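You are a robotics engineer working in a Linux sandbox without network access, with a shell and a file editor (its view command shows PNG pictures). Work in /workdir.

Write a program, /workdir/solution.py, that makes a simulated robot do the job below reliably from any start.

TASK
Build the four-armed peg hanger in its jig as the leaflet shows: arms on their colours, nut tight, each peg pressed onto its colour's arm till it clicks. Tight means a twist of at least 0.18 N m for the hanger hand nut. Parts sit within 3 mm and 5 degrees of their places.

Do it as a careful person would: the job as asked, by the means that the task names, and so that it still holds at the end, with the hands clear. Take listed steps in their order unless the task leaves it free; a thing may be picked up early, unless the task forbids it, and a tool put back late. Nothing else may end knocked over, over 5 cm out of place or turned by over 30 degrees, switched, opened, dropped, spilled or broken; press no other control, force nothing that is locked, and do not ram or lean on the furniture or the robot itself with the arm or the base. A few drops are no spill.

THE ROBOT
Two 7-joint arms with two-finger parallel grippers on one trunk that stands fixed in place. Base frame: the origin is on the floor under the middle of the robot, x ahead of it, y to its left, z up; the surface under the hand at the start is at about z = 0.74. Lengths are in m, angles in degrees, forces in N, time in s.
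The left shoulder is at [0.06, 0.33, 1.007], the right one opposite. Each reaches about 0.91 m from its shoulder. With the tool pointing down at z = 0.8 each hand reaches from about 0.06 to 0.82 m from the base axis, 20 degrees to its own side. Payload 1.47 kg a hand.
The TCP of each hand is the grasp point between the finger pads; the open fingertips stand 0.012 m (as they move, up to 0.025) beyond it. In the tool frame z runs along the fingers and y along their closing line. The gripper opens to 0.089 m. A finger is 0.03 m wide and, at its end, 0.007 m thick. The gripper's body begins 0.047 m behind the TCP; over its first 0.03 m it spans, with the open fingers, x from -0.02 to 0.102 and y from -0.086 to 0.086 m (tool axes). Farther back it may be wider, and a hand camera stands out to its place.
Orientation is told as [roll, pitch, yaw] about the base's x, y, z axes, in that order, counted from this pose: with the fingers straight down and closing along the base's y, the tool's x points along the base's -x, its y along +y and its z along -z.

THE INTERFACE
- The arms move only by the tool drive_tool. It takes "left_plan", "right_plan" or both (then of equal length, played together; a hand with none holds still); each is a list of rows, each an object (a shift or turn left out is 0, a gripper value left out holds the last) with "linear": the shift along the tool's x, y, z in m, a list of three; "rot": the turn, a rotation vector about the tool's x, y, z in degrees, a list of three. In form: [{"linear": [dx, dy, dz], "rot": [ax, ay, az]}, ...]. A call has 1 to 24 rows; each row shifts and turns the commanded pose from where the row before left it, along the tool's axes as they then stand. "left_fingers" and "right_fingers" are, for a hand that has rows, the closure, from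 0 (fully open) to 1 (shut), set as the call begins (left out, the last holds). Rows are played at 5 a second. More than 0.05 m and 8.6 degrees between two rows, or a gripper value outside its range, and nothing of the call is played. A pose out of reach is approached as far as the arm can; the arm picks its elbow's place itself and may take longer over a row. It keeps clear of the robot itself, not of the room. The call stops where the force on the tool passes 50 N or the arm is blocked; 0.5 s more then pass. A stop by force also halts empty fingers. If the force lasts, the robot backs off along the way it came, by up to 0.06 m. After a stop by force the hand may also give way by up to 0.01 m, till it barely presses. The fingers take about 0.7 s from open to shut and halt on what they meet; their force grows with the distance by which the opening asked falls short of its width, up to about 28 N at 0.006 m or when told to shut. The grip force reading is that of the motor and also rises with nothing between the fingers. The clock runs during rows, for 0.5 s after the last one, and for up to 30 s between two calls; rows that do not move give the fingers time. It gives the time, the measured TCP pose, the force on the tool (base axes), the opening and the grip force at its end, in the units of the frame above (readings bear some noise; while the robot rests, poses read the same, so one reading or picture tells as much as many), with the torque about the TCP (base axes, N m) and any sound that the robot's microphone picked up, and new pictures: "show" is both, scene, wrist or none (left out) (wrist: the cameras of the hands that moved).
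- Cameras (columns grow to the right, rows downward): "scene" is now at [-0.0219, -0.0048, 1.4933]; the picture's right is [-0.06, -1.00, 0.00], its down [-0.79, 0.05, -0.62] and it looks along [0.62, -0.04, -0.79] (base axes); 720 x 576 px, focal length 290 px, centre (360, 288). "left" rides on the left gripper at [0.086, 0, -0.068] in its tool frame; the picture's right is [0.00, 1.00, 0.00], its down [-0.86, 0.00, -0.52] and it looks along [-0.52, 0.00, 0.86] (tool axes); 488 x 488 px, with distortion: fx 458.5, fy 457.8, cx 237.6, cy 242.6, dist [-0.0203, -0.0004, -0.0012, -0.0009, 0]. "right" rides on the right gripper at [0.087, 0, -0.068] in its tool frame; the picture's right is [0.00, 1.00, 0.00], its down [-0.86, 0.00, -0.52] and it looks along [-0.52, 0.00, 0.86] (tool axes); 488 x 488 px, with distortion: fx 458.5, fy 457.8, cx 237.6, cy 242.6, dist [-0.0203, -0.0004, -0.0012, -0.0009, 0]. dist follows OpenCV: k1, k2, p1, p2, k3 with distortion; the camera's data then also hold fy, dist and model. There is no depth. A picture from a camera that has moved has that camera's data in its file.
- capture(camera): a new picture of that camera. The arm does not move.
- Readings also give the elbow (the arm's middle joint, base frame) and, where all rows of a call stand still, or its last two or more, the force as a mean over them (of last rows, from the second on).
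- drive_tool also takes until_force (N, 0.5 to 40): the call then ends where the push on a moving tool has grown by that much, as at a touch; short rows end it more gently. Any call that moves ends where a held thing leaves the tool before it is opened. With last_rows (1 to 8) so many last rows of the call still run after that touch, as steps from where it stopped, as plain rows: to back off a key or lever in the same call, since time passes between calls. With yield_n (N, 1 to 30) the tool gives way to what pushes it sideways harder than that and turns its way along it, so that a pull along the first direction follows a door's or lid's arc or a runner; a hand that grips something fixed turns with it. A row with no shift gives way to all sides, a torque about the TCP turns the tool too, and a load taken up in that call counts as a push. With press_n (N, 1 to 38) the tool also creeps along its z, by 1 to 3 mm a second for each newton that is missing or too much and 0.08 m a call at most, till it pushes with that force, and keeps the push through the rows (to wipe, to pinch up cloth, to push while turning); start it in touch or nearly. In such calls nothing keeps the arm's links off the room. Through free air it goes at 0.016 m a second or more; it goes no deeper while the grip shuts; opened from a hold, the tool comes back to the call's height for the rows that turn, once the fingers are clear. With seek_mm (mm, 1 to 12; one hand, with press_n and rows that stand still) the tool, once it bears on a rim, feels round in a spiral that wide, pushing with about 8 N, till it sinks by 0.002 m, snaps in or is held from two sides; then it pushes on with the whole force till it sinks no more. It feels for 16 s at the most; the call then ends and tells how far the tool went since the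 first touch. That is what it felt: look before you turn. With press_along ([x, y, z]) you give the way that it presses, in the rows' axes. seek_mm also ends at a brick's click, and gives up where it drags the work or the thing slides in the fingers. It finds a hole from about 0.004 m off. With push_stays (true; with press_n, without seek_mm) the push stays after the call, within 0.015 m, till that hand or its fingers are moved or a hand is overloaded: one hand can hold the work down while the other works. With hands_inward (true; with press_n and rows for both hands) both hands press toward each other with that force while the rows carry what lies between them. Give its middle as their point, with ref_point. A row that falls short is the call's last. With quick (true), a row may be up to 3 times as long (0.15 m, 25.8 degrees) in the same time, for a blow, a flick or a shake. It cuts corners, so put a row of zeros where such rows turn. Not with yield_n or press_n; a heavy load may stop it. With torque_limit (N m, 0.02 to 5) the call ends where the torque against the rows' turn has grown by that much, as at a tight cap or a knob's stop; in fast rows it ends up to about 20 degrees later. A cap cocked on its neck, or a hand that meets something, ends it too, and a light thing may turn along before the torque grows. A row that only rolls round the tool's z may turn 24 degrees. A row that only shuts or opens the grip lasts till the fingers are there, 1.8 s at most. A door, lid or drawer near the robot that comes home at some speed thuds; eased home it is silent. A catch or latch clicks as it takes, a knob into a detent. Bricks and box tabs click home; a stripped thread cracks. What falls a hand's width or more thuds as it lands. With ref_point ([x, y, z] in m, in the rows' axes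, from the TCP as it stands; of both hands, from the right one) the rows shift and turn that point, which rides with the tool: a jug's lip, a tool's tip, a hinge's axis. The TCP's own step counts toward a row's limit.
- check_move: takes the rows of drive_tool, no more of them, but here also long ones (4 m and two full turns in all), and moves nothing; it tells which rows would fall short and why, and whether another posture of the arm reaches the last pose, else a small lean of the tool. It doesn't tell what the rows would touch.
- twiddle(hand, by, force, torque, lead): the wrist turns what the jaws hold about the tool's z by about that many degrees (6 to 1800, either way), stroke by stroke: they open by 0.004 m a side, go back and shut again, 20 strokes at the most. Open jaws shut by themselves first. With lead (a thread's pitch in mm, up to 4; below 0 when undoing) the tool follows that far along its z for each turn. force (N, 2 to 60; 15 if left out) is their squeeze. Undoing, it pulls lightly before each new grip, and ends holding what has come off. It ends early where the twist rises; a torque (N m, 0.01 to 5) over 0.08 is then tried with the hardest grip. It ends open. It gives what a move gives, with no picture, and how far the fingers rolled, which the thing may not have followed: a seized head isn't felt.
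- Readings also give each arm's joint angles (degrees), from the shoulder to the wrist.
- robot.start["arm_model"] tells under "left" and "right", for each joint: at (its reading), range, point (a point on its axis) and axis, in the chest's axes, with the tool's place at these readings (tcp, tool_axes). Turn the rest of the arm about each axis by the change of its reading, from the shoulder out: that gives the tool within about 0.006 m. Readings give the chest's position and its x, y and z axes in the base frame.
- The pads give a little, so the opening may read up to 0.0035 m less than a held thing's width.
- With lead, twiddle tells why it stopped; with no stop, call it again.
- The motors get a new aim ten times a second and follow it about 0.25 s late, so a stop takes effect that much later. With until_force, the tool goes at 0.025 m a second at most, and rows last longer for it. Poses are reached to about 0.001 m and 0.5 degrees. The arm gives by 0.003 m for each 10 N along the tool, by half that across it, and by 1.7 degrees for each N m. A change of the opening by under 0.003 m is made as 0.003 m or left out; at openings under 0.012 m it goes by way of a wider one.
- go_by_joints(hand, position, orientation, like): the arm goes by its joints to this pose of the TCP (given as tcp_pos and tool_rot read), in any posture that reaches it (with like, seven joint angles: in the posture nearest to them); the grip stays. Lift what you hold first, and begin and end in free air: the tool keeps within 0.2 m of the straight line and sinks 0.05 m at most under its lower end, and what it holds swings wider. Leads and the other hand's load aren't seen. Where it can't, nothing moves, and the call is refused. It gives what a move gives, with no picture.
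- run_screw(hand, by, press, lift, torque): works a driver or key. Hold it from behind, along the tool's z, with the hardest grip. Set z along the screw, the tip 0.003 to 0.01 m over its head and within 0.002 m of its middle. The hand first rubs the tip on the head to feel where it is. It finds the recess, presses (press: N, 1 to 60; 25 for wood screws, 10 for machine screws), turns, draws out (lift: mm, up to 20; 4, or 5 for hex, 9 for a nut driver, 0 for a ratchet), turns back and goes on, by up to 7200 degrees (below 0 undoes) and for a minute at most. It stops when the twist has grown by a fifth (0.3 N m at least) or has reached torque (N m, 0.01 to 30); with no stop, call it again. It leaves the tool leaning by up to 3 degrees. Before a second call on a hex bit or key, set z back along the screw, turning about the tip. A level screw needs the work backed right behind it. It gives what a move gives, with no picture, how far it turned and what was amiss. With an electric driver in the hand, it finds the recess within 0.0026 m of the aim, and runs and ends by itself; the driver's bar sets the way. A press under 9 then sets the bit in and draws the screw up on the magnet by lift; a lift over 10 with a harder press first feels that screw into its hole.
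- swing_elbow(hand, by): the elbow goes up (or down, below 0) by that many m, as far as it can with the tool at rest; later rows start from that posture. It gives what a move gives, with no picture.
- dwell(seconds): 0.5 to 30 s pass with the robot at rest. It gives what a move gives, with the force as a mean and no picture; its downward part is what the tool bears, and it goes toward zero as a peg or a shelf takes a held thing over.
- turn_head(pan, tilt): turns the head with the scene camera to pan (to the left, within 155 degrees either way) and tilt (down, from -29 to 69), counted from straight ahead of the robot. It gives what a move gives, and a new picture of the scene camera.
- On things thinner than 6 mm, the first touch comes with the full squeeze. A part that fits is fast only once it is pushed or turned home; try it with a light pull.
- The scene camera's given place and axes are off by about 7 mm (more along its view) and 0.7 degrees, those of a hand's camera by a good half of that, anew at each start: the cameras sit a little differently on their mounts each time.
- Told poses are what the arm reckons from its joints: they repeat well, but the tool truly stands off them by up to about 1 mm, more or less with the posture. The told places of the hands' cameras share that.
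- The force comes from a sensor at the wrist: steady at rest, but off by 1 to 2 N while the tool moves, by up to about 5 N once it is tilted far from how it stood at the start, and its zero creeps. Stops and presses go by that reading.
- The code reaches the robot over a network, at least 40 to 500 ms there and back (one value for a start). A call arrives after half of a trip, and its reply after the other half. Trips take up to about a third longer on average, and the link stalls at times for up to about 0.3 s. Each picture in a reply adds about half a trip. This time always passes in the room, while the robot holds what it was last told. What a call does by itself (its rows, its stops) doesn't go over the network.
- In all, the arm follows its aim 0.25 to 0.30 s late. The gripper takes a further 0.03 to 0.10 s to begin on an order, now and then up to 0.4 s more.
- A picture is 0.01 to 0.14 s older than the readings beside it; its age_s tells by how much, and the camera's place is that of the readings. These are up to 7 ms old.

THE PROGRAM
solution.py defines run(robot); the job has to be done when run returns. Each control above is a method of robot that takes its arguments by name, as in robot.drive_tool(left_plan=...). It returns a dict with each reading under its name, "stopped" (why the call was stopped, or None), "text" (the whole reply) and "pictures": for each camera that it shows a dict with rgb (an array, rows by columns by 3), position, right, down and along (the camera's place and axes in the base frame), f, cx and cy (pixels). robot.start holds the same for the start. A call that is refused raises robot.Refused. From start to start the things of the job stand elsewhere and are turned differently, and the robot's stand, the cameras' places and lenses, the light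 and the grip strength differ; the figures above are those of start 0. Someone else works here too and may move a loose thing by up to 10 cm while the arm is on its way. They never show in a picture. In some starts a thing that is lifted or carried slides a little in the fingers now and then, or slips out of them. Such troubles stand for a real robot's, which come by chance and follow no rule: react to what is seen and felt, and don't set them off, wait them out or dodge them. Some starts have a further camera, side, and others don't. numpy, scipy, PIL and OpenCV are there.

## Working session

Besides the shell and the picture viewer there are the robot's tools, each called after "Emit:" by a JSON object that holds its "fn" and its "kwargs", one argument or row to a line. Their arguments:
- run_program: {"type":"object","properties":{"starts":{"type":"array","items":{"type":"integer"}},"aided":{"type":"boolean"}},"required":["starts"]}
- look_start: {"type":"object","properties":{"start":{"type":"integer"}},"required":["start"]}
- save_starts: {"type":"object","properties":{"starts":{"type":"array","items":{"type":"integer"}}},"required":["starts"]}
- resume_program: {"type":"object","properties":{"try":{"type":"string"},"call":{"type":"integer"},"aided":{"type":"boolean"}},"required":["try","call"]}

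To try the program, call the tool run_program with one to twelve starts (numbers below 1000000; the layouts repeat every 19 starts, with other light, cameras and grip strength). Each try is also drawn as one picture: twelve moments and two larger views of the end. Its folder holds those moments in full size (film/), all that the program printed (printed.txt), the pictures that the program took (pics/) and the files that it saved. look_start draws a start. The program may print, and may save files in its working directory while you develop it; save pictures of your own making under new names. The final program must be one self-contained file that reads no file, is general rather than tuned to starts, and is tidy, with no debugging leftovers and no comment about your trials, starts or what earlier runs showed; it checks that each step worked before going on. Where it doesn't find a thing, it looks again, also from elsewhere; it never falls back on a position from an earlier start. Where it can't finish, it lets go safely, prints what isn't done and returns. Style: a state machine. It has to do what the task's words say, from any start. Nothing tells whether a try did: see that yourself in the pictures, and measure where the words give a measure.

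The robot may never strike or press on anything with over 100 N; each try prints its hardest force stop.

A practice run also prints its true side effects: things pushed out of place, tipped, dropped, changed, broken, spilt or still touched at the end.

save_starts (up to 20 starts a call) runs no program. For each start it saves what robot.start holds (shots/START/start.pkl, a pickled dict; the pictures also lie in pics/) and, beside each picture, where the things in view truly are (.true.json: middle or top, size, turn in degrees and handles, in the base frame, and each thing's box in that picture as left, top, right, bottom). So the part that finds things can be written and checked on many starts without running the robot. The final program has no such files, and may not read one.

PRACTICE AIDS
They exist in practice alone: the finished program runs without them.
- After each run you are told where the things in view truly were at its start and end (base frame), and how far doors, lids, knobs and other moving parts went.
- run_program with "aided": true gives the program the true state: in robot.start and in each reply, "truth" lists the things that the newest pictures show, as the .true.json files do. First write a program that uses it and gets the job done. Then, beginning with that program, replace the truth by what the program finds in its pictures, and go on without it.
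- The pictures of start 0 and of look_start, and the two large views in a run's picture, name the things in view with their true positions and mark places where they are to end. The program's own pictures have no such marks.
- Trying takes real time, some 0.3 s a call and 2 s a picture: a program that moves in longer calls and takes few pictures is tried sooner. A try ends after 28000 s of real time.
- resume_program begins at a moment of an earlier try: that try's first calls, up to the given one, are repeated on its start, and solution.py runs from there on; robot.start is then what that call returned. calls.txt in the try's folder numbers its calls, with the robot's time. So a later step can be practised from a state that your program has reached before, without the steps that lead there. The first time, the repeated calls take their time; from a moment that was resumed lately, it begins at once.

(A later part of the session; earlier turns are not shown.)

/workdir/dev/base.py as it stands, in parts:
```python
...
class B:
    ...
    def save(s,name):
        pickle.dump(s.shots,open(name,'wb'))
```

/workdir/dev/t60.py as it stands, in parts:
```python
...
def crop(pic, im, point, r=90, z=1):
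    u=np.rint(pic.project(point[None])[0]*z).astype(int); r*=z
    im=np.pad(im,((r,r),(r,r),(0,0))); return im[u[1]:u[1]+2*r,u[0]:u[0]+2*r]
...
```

View /workdir/runs/033_start175/film.png

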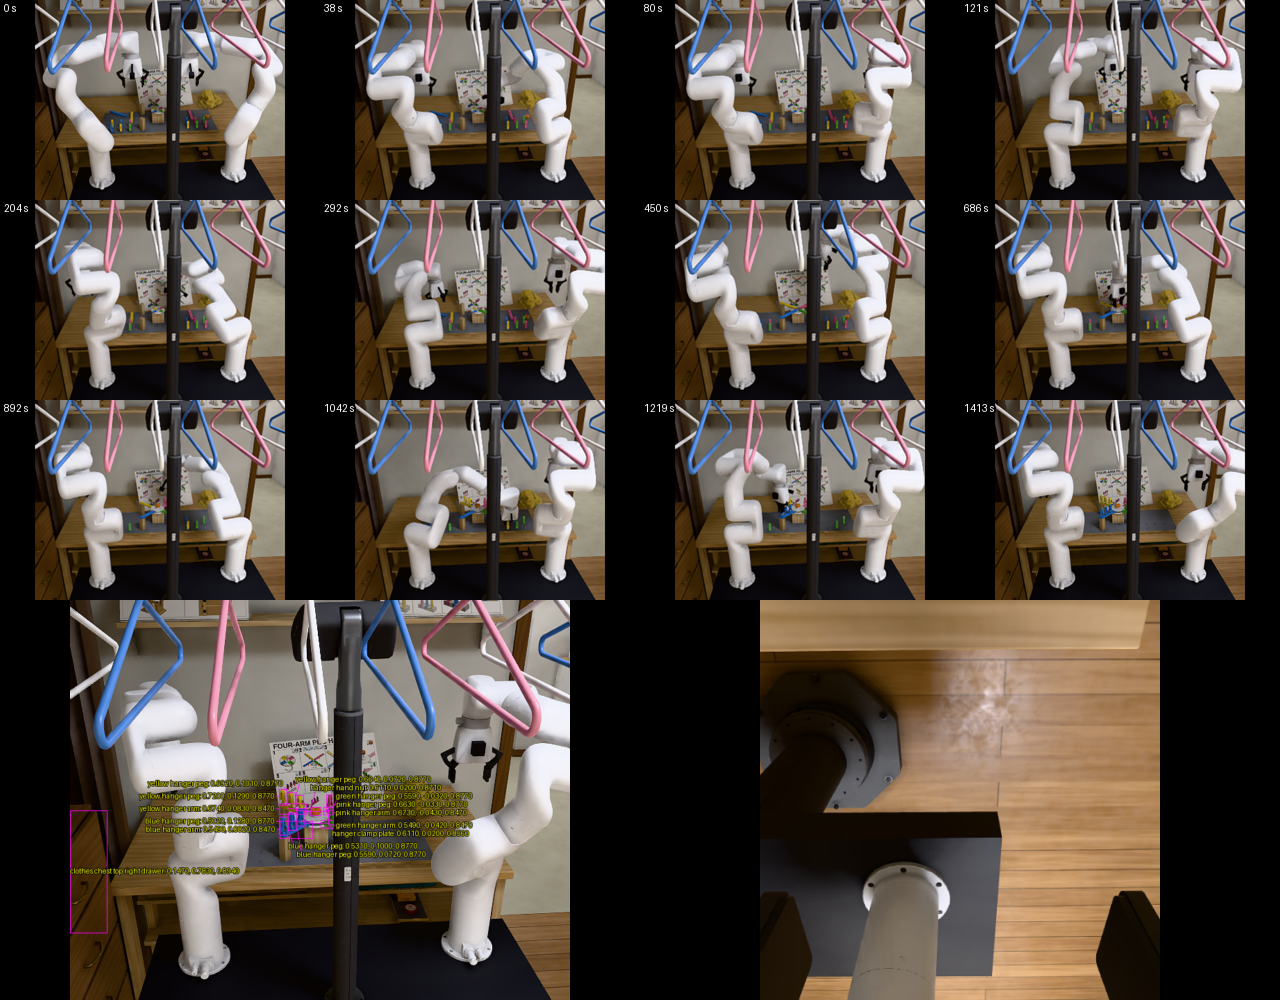

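```bash
cd /workdir && python3 -c "
from PIL import Image
import glob
for p in sorted(glob.glob('runs/033_*/film.png'))+['runs/032_start162/film.png']:
    print(p, Image.open(p).size)
"; tail -5 runs/033_start175/calls.txt
```

```text
runs/033_start168/film.png (1280, 1000)
runs/033_start169/film.png (1280, 1000)
runs/033_start171/film.png (1280, 1000)
runs/033_start172/film.png (1280, 1000)
runs/033_start173/film.png (1280, 1000)
runs/033_start174/film.png (1280, 1000)
runs/033_start175/film.png (1280, 1000)
runs/033_start176/film.png (1280, 1000)
runs/032_start162/film.png (1280, 1000)
726 1401.7 s capture
727 1404.8 s drive_tool
728 1407.7 s drive_tool
729 1408.1 s capture
730 1412.9 s drive_tool
```

```bash
cd /workdir && mkdir -p pics && python3 -c "
from PIL import Image, ImageDraw
import glob
ps=[p for p in sorted(glob.glob('runs/033_*/film.png')) if '175' not in p]+['runs/032_start162/film.png']
W=Image.new('RGB',(2000,1600))
for i,p in enumerate(ps):
    im=Image.open(p).convert('RGB')
    a=im.crop((70,600,570,1000)); b=im.crop((710,600,1210,1000))
    x=(i%2)*1000; y=(i//2)*400
    W.paste(a,(x,y)); W.paste(b,(x+500,y))
    ImageDraw.Draw(W).text((x+4,y+4),p.split('/')[1],fill=(255,0,0))
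W.save('pics/ends033.png')
"
```

```text
(no output)
```

View /workdir/pics/ends033.png

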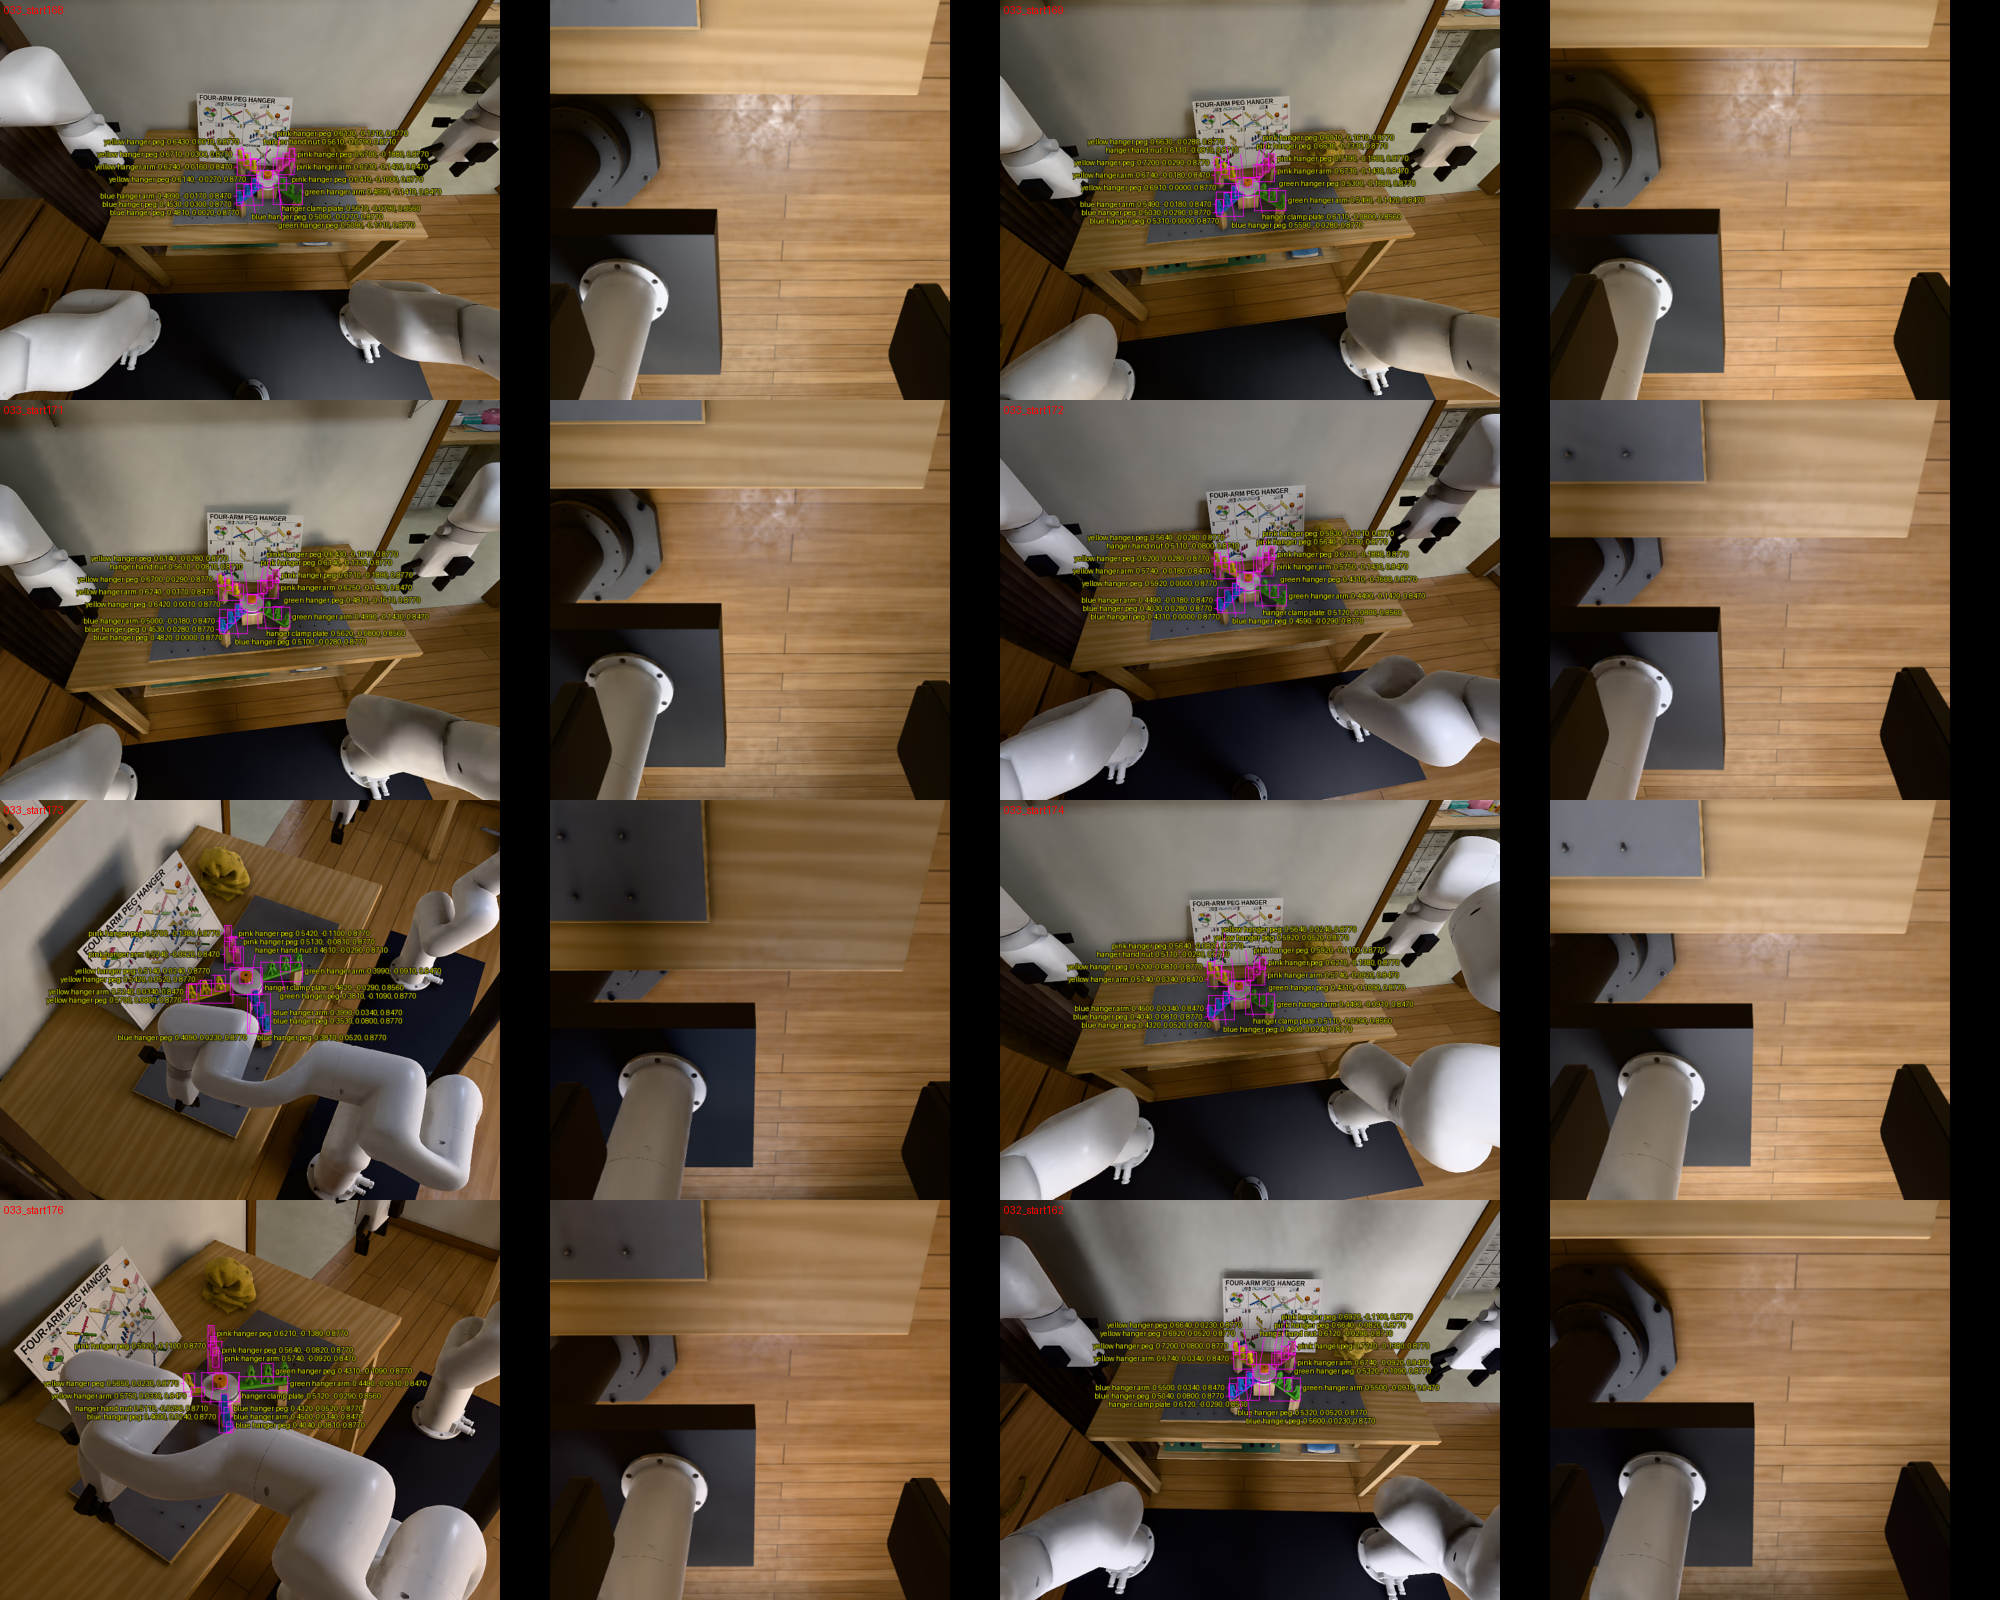

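```bash
cd /workdir && python3 -c "
from PIL import Image, ImageDraw
c={168:(272,185),169:(252,188),171:(256,207),172:(252,185),173:(255,180),174:(243,192),176:(235,182)}
W=Image.new('RGB',(1600,800))
for i,(s,(u,v)) in enumerate(c.items()):
    im=Image.open(f'runs/033_start{s}/film.png').convert('RGB').crop((70,600,570,1000))
    a=im.crop((u-45,v-50,u+55,v+50)).resize((400,400),Image.LANCZOS)
    W.paste(a,((i%4)*400,(i//4)*400)); ImageDraw.Draw(W).text(((i%4)*400+4,(i//4)*400+4),str(s),fill=(255,0,0))
W.save('pics/ends033z.png')
"; cp solution.py /workdir/solution_final_backup.txt; md5sum solution.py
```

```text
49e1aae896bbedd2107a61a5222e3da0  solution.py
```

View /workdir/pics/ends033z.png

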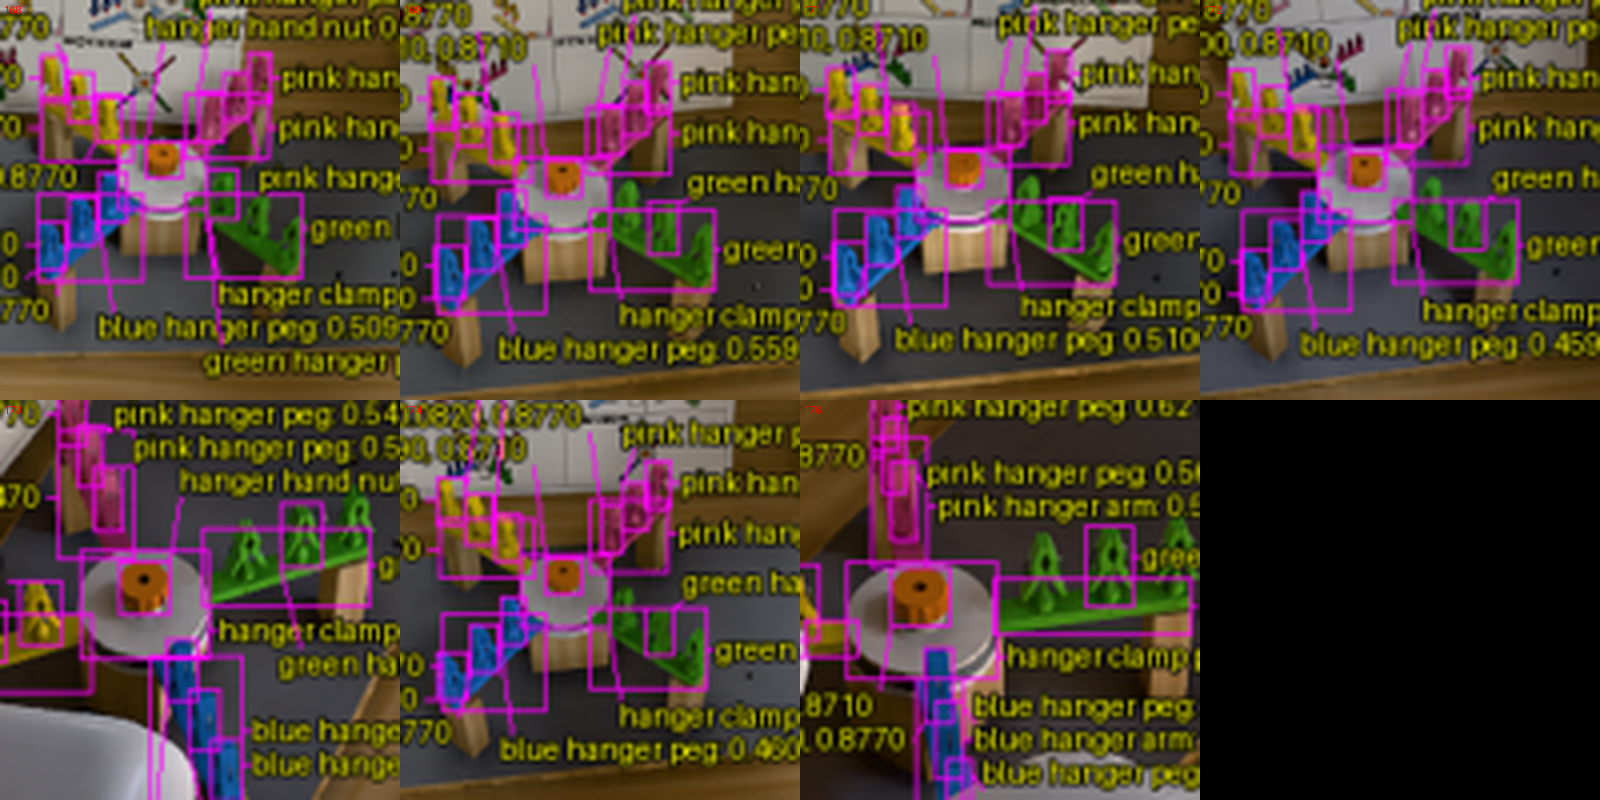

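Emit:
{"fn": "run_program", "kwargs": {
  "starts": [177,178,179,194,187]
}}

```text
start 177: the program ran to its end; ended at 1136 s after 680 calls; force stops 0; side effects: none; picture: runs/034_start177/film.png
truly, at the start (base frame, m): pink hanger arm middle [0.571, -0.315, 0.762], turned 0.0 degrees; yellow hanger arm middle [0.571, 0.1, 0.762], turned 0.0 degrees; blue hanger arm middle [0.571, 0.155, 0.762], turned 0.0 degrees; green hanger arm middle [0.571, -0.26, 0.762], turned 0.0 degrees; hanger clamp plate middle [0.651, 0.286, 0.761], turned -21.0 degrees; hanger hand nut middle [0.608, -0.432, 0.762], turned 10.0 degrees; pink hanger peg middle [0.449, -0.323, 0.782], turned 0.0 degrees; pink hanger peg middle [0.449, 0.105, 0.782], turned 0.0 degrees; pink hanger peg middle [0.391, -0.381, 0.782], turned 0.0 degrees; yellow hanger peg middle [0.391, 0.163, 0.782], turned 0.0 degrees; yellow hanger peg middle [0.391, -0.265, 0.782], turned 0.0 degrees; yellow hanger peg middle [0.449, 0.221, 0.782], turned 0.0 degrees; blue hanger peg middle [0.449, 0.163, 0.782], turned 0.0 degrees; blue hanger peg middle [0.391, 0.221, 0.782], turned 0.0 degrees; blue hanger peg middle [0.449, -0.265, 0.782], turned 0.0 degrees; green hanger peg middle [0.391, -0.323, 0.782], turned 0.0 degrees
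truly, at the end (base frame, m): pink hanger arm middle [0.574, -0.141, 0.847], turned -45.0 degrees; yellow hanger arm middle [0.575, -0.016, 0.847], turned 45.0 degrees; blue hanger arm middle [0.45, -0.016, 0.847], turned 135.0 degrees; green hanger arm middle [0.45, -0.141, 0.847], turned -135.0 degrees; hanger clamp plate middle [0.512, -0.078, 0.856], turned -120.0 degrees; hanger hand nut middle [0.512, -0.079, 0.871], turned 57.0 degrees; pink hanger peg middle [0.564, -0.131, 0.877], turned -45.0 degrees; pink hanger peg middle [0.621, -0.187, 0.877], turned -44.0 degrees; pink hanger peg middle [0.593, -0.159, 0.877], turned -45.0 degrees; yellow hanger peg middle [0.593, 0.002, 0.877], turned 46.0 degrees; yellow hanger peg middle [0.621, 0.031, 0.877], turned 46.0 degrees; yellow hanger peg middle [0.564, -0.026, 0.877], turned 45.0 degrees; blue hanger peg middle [0.432, 0.002, 0.877], turned -45.0 degrees; blue hanger peg middle [0.404, 0.03, 0.877], turned -45.0 degrees; blue hanger peg middle [0.46, -0.026, 0.877], turned 135.0 degrees; green hanger peg middle [0.432, -0.159, 0.877], turned 45.0 degrees
green peg: it does not click
The hanger is built.

start 178: the program ran to its end; ended at 1369 s after 840 calls; force stops 0; side effects: none; picture: runs/034_start178/film.png
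truly, at the start (base frame, m): pink hanger arm middle [0.485, -0.304, 0.762], turned 65.0 degrees; yellow hanger arm middle [0.471, 0.15, 0.762], turned 0.0 degrees; blue hanger arm middle [0.555, 0.22, 0.762], turned -5.0 degrees; green hanger arm middle [0.591, -0.084, 0.747], turned -90.0 degrees; hanger clamp plate middle [0.446, 0.311, 0.761], turned 149.0 degrees; hanger hand nut middle [0.382, -0.403, 0.762], turned 97.0 degrees; pink hanger peg middle [0.349, -0.273, 0.782], turned 0.0 degrees; pink hanger peg middle [0.349, 0.155, 0.782], turned 0.0 degrees; pink hanger peg middle [0.291, -0.331, 0.782], turned 0.0 degrees; yellow hanger peg middle [0.291, 0.213, 0.782], turned 0.0 degrees; yellow hanger peg middle [0.291, -0.215, 0.782], turned 0.0 degrees; yellow hanger peg middle [0.349, 0.271, 0.782], turned 0.0 degrees; blue hanger peg middle [0.349, 0.213, 0.782], turned 0.0 degrees; blue hanger peg middle [0.291, 0.271, 0.782], turned 0.0 degrees; blue hanger peg middle [0.349, -0.215, 0.782], turned 0.0 degrees; green hanger peg middle [0.291, -0.273, 0.782], turned 0.0 degrees
truly, at the end (base frame, m): pink hanger arm middle [0.475, -0.092, 0.847], turned -44.0 degrees; yellow hanger arm middle [0.474, 0.033, 0.847], turned 45.0 degrees; blue hanger arm middle [0.35, 0.033, 0.847], turned 134.0 degrees; green hanger arm middle [0.349, -0.092, 0.847], turned -135.0 degrees; hanger clamp plate middle [0.411, -0.029, 0.856], turned 14.0 degrees; hanger hand nut middle [0.411, -0.03, 0.871], turned 122.0 degrees; pink hanger peg middle [0.493, -0.11, 0.877], turned -45.0 degrees; pink hanger peg middle [0.464, -0.082, 0.877], turned -44.0 degrees; pink hanger peg middle [0.521, -0.138, 0.877], turned -45.0 degrees; yellow hanger peg middle [0.492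, 0.051, 0.877], turned 45.0 degrees; yellow hanger peg middle [0.521, 0.079, 0.877], turned 45.0 degrees; yellow hanger peg middle [0.464, 0.022, 0.877], turned 45.0 degrees; blue hanger peg middle [0.332, 0.052, 0.877], turned -45.0 degrees; blue hanger peg middle [0.304, 0.08, 0.877], turned -45.0 degrees; blue hanger peg middle [0.36, 0.023, 0.877], turned -45.0 degrees; green hanger peg middle [0.36, -0.082, 0.877], turned 46.0 degrees
green peg: it left the fingers
green peg: it does not click
The hanger is built.

start 179: the program ran to its end; ended at 1316 s after 792 calls; force stops 0; side effects: none; picture: runs/034_start179/film.png
truly, at the start (base frame, m): pink hanger arm middle [0.717, -0.306, 0.762], turned 168.0 degrees; yellow hanger arm middle [0.671, 0.1, 0.762], turned 0.0 degrees; blue hanger arm middle [0.671, 0.155, 0.762], turned 0.0 degrees; green hanger arm middle [0.748, -0.162, 0.762], turned 84.0 degrees; hanger clamp plate middle [0.606, 0.308, 0.759], turned 84.0 degrees; hanger hand nut middle [0.598, -0.382, 0.762], turned -32.0 degrees; pink hanger peg middle [0.549, -0.323, 0.782], turned 0.0 degrees; pink hanger peg middle [0.549, 0.105, 0.782], turned 0.0 degrees; pink hanger peg middle [0.491, -0.381, 0.782], turned 0.0 degrees; yellow hanger peg middle [0.491, 0.163, 0.782], turned 0.0 degrees; yellow hanger peg middle [0.491, -0.265, 0.782], turned 0.0 degrees; yellow hanger peg middle [0.549, 0.221, 0.782], turned 0.0 degrees; blue hanger peg middle [0.549, 0.163, 0.782], turned 0.0 degrees; blue hanger peg middle [0.491, 0.221, 0.782], turned 0.0 degrees; blue hanger peg middle [0.549, -0.265, 0.782], turned 0.0 degrees; green hanger peg middle [0.491, -0.323, 0.782], turned 0.0 degrees
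truly, at the end (base frame, m): pink hanger arm middle [0.674, -0.143, 0.847], turned -46.0 degrees; yellow hanger arm middle [0.674, -0.016, 0.847], turned 45.0 degrees; blue hanger arm middle [0.55, -0.016, 0.847], turned 135.0 degrees; green hanger arm middle [0.549, -0.141, 0.847], turned -135.0 degrees; hanger clamp plate middle [0.611, -0.079, 0.856], turned -51.0 degrees; hanger hand nut middle [0.611, -0.079, 0.871], turned -44.0 degrees; pink hanger peg middle [0.664, -0.132, 0.877], turned -45.0 degrees; pink hanger peg middle [0.719, -0.189, 0.877], turned -45.0 degrees; pink hanger peg middle [0.692, -0.161, 0.877], turned 134.0 degrees; yellow hanger peg middle [0.692, 0.002, 0.877], turned -134.0 degrees; yellow hanger peg middle [0.72, 0.03, 0.877], turned 45.0 degrees; yellow hanger peg middle [0.664, -0.027, 0.877], turned -134.0 degrees; blue hanger peg middle [0.532, 0.002, 0.877], turned -46.0 degrees; blue hanger peg middle [0.504, 0.03, 0.877], turned -45.0 degrees; blue hanger peg middle [0.56, -0.027, 0.877], turned -45.0 degrees; green hanger peg middle [0.531, -0.159, 0.877], turned 44.0 degrees
truly, parts that move: clothes chest top right drawer slides from 0 (shut) to 336 (open) mm: 0 at the start, 0 to 0 on the way, 0 at the end
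yellow arm: it is not where it was
pink peg: it does not click
yellow peg: it does not click
yellow peg: it does not click
yellow peg: it does not click
yellow peg: it does not click
yellow peg: it does not click
yellow peg: it does not click
The hanger is built.

start 194: the program ran to its end; ended at 1218 s after 753 calls; force stops 0; side effects: none; picture: runs/034_start194/film.png
truly, at the start (base frame, m): pink hanger arm middle [0.671, -0.215, 0.762], turned 0.0 degrees; yellow hanger arm middle [0.671, 0.2, 0.762], turned 0.0 degrees; blue hanger arm middle [0.731, 0.299, 0.762], turned -127.0 degrees; green hanger arm middle [0.636, -0.07, 0.762], turned -170.0 degrees; hanger clamp plate middle [0.511, 0.405, 0.76], turned 171.0 degrees; hanger hand nut middle [0.63, -0.325, 0.762], turned 146.0 degrees; pink hanger peg middle [0.549, -0.223, 0.782], turned 0.0 degrees; pink hanger peg middle [0.549, 0.205, 0.782], turned 0.0 degrees; pink hanger peg middle [0.491, -0.281, 0.782], turned 0.0 degrees; yellow hanger peg middle [0.491, 0.263, 0.782], turned 0.0 degrees; yellow hanger peg middle [0.491, -0.165, 0.782], turned 0.0 degrees; yellow hanger peg middle [0.549, 0.321, 0.782], turned 0.0 degrees; blue hanger peg middle [0.549, 0.263, 0.782], turned 0.0 degrees; blue hanger peg middle [0.491, 0.321, 0.782], turned 0.0 degrees; blue hanger peg middle [0.549, -0.165, 0.782], turned 0.0 degrees; green hanger peg middle [0.491, -0.223, 0.782], turned 0.0 degrees
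truly, at the end (base frame, m): pink hanger arm middle [0.674, -0.043, 0.847], turned -45.0 degrees; yellow hanger arm middle [0.675, 0.082, 0.847], turned 45.0 degrees; blue hanger arm middle [0.549, 0.083, 0.847], turned 135.0 degrees; green hanger arm middle [0.55, -0.042, 0.847], turned -135.0 degrees; hanger clamp plate middle [0.611, 0.021, 0.856], turned 28.0 degrees; hanger hand nut middle [0.611, 0.02, 0.871], turned -101.0 degrees; pink hanger peg middle [0.664, -0.033, 0.877], turned 135.0 degrees; pink hanger peg middle [0.72, -0.089, 0.877], turned -46.0 degrees; pink hanger peg middle [0.692, -0.061, 0.877], turned 135.0 degrees; yellow hanger peg middle [0.693, 0.1, 0.877], turned 45.0 degrees; yellow hanger peg middle [0.721, 0.128, 0.877], turned 45.0 degrees; yellow hanger peg middle [0.664, 0.072, 0.877], turned -135.0 degrees; blue hanger peg middle [0.531, 0.101, 0.877], turned -45.0 degrees; blue hanger peg middle [0.503, 0.129, 0.877], turned -45.0 degrees; blue hanger peg middle [0.559, 0.072, 0.877], turned -44.0 degrees; green hanger peg middle [0.532, -0.06, 0.877], turned 45.0 degrees
green peg: it does not click
The hanger is built.

start 187: the program ran to its end; ended at 1211 s after 656 calls; force stops 0; side effects: none; picture: runs/034_start187/film.png
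truly, at the start (base frame, m): pink hanger arm middle [0.655, -0.314, 0.762], turned 2.0 degrees; yellow hanger arm middle [0.621, 0.1, 0.762], turned 0.0 degrees; blue hanger arm middle [0.621, 0.155, 0.762], turned 0.0 degrees; green hanger arm middle [0.397, -0.068, 0.759], turned -62.0 degrees; hanger clamp plate middle [0.473, 0.295, 0.761], turned 9.0 degrees; hanger hand nut middle [0.555, -0.391, 0.762], turned 28.0 degrees; pink hanger peg middle [0.499, -0.323, 0.782], turned 0.0 degrees; pink hanger peg middle [0.499, 0.105, 0.782], turned 0.0 degrees; pink hanger peg middle [0.441, -0.381, 0.782], turned 0.0 degrees; yellow hanger peg middle [0.441, 0.163, 0.782], turned 0.0 degrees; yellow hanger peg middle [0.441, -0.265, 0.782], turned 0.0 degrees; yellow hanger peg middle [0.499, 0.221, 0.782], turned 0.0 degrees; blue hanger peg middle [0.499, 0.163, 0.782], turned 0.0 degrees; blue hanger peg middle [0.441, 0.221, 0.782], turned 0.0 degrees; blue hanger peg middle [0.499, -0.265, 0.782], turned 0.0 degrees; green hanger peg middle [0.441, -0.323, 0.782], turned 0.0 degrees
truly, at the end (base frame, m): pink hanger arm middle [0.624, -0.143, 0.847], turned -45.0 degrees; yellow hanger arm middle [0.624, -0.017, 0.847], turned 45.0 degrees; blue hanger arm middle [0.5, -0.017, 0.847], turned 134.0 degrees; green hanger arm middle [0.499, -0.142, 0.847], turned -136.0 degrees; hanger clamp plate middle [0.561, -0.08, 0.856], turned -158.0 degrees; hanger hand nut middle [0.562, -0.08, 0.871], turned -47.0 degrees; pink hanger peg middle [0.614, -0.133, 0.877], turned -45.0 degrees; pink hanger peg middle [0.67, -0.19, 0.877], turned -45.0 degrees; pink hanger peg middle [0.642, -0.161, 0.877], turned -46.0 degrees; yellow hanger peg middle [0.642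, 0.001, 0.877], turned -134.0 degrees; yellow hanger peg middle [0.67, 0.03, 0.877], turned 45.0 degrees; yellow hanger peg middle [0.614, -0.027, 0.877], turned -134.0 degrees; blue hanger peg middle [0.482, 0.001, 0.877], turned -46.0 degrees; blue hanger peg middle [0.454, 0.03, 0.877], turned -47.0 degrees; blue hanger peg middle [0.51, -0.028, 0.877], turned -44.0 degrees; green hanger peg middle [0.481, -0.16, 0.877], turned 44.0 degrees
green peg: it does not click
The hanger is built.
```

```bash
cd /workdir && python3 dev/ends.py 034; grep -n "does not click" solution.py; grep -n "^def \|^class \|    def " src/g_job.py; head -5 runs/034_start179/calls.txt; ls runs/034_start179/pics | wc -l
```

```text
2126:        """Press the peg until it clicks. One that does not click but holds against a light pull is looked at."""
2139:        raise self.miss('it does not click')
18:class Job:
21:    def __init__(self, robot):
41:    def seats(self):
45:    def held(self):
49:    def run(self):
62:    def travel(self, hand, goal, opening=None, relief=None):
69:    def go(self, hand, goal, opening=None, relief=None):
87:    def park(self, hand, aside=0.42, relief=None):
91:    def views(self, hand, points, distance, count):
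99:    def overview(self, hand):
102:    def close_views(self, points, count=3):
107:    def nearest_hand(self, point):
111:    def inspect(self, part, points):
120:    def find_jig(self):
135:    def survey(self):
155:    def feel_level(self, hand):
167:    def take_stock(self):
174:    def next_step(self):
201:    def choose_arm(self, arms):
203:        def clearance(arm):
208:    def choose_peg(self, pegs):
229:    def examine(self):
236:    def search(self):
259:    def plan(self):
292:    def stops(self, relief):
299:    def shove(self):
312:    def once_more(self):
316:    def pick(self):
338:    def sight_part(self):
348:    def reach(self):
360:    def close(self):
369:    def check_hold(self, picture):
387:    def deliver(self):
406:    def sight_seat(self, seat, picture):
418:    def set_down(self):
423:    def lay_aside(self):
439:    def leave(self):
445:    def let_go(self):
449:    def open_up(self, extra):
453:    def draw_back(self):
460:    def height(self):
464:    def miss(self, what):
468:    def insert(self):
486:    def press_home(self):
502:    def straighten(self):
516:    def tighten(self):
531:    def verify(self):
537:    def check_arms(self):
547:    def sits(self, part, seat, pictures):
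558:    def realign(self):
576:    def review(self):
595:    def recover(self):
619:    def give_up(self):
629:    def lower(self):
633:    def withdraw(self):
646:def run(robot):
1 3.2 s drive_tool
2 6.3 s drive_tool
3 7.9 s drive_tool
4 8.1 s capture
5 10.9 s drive_tool
270
```

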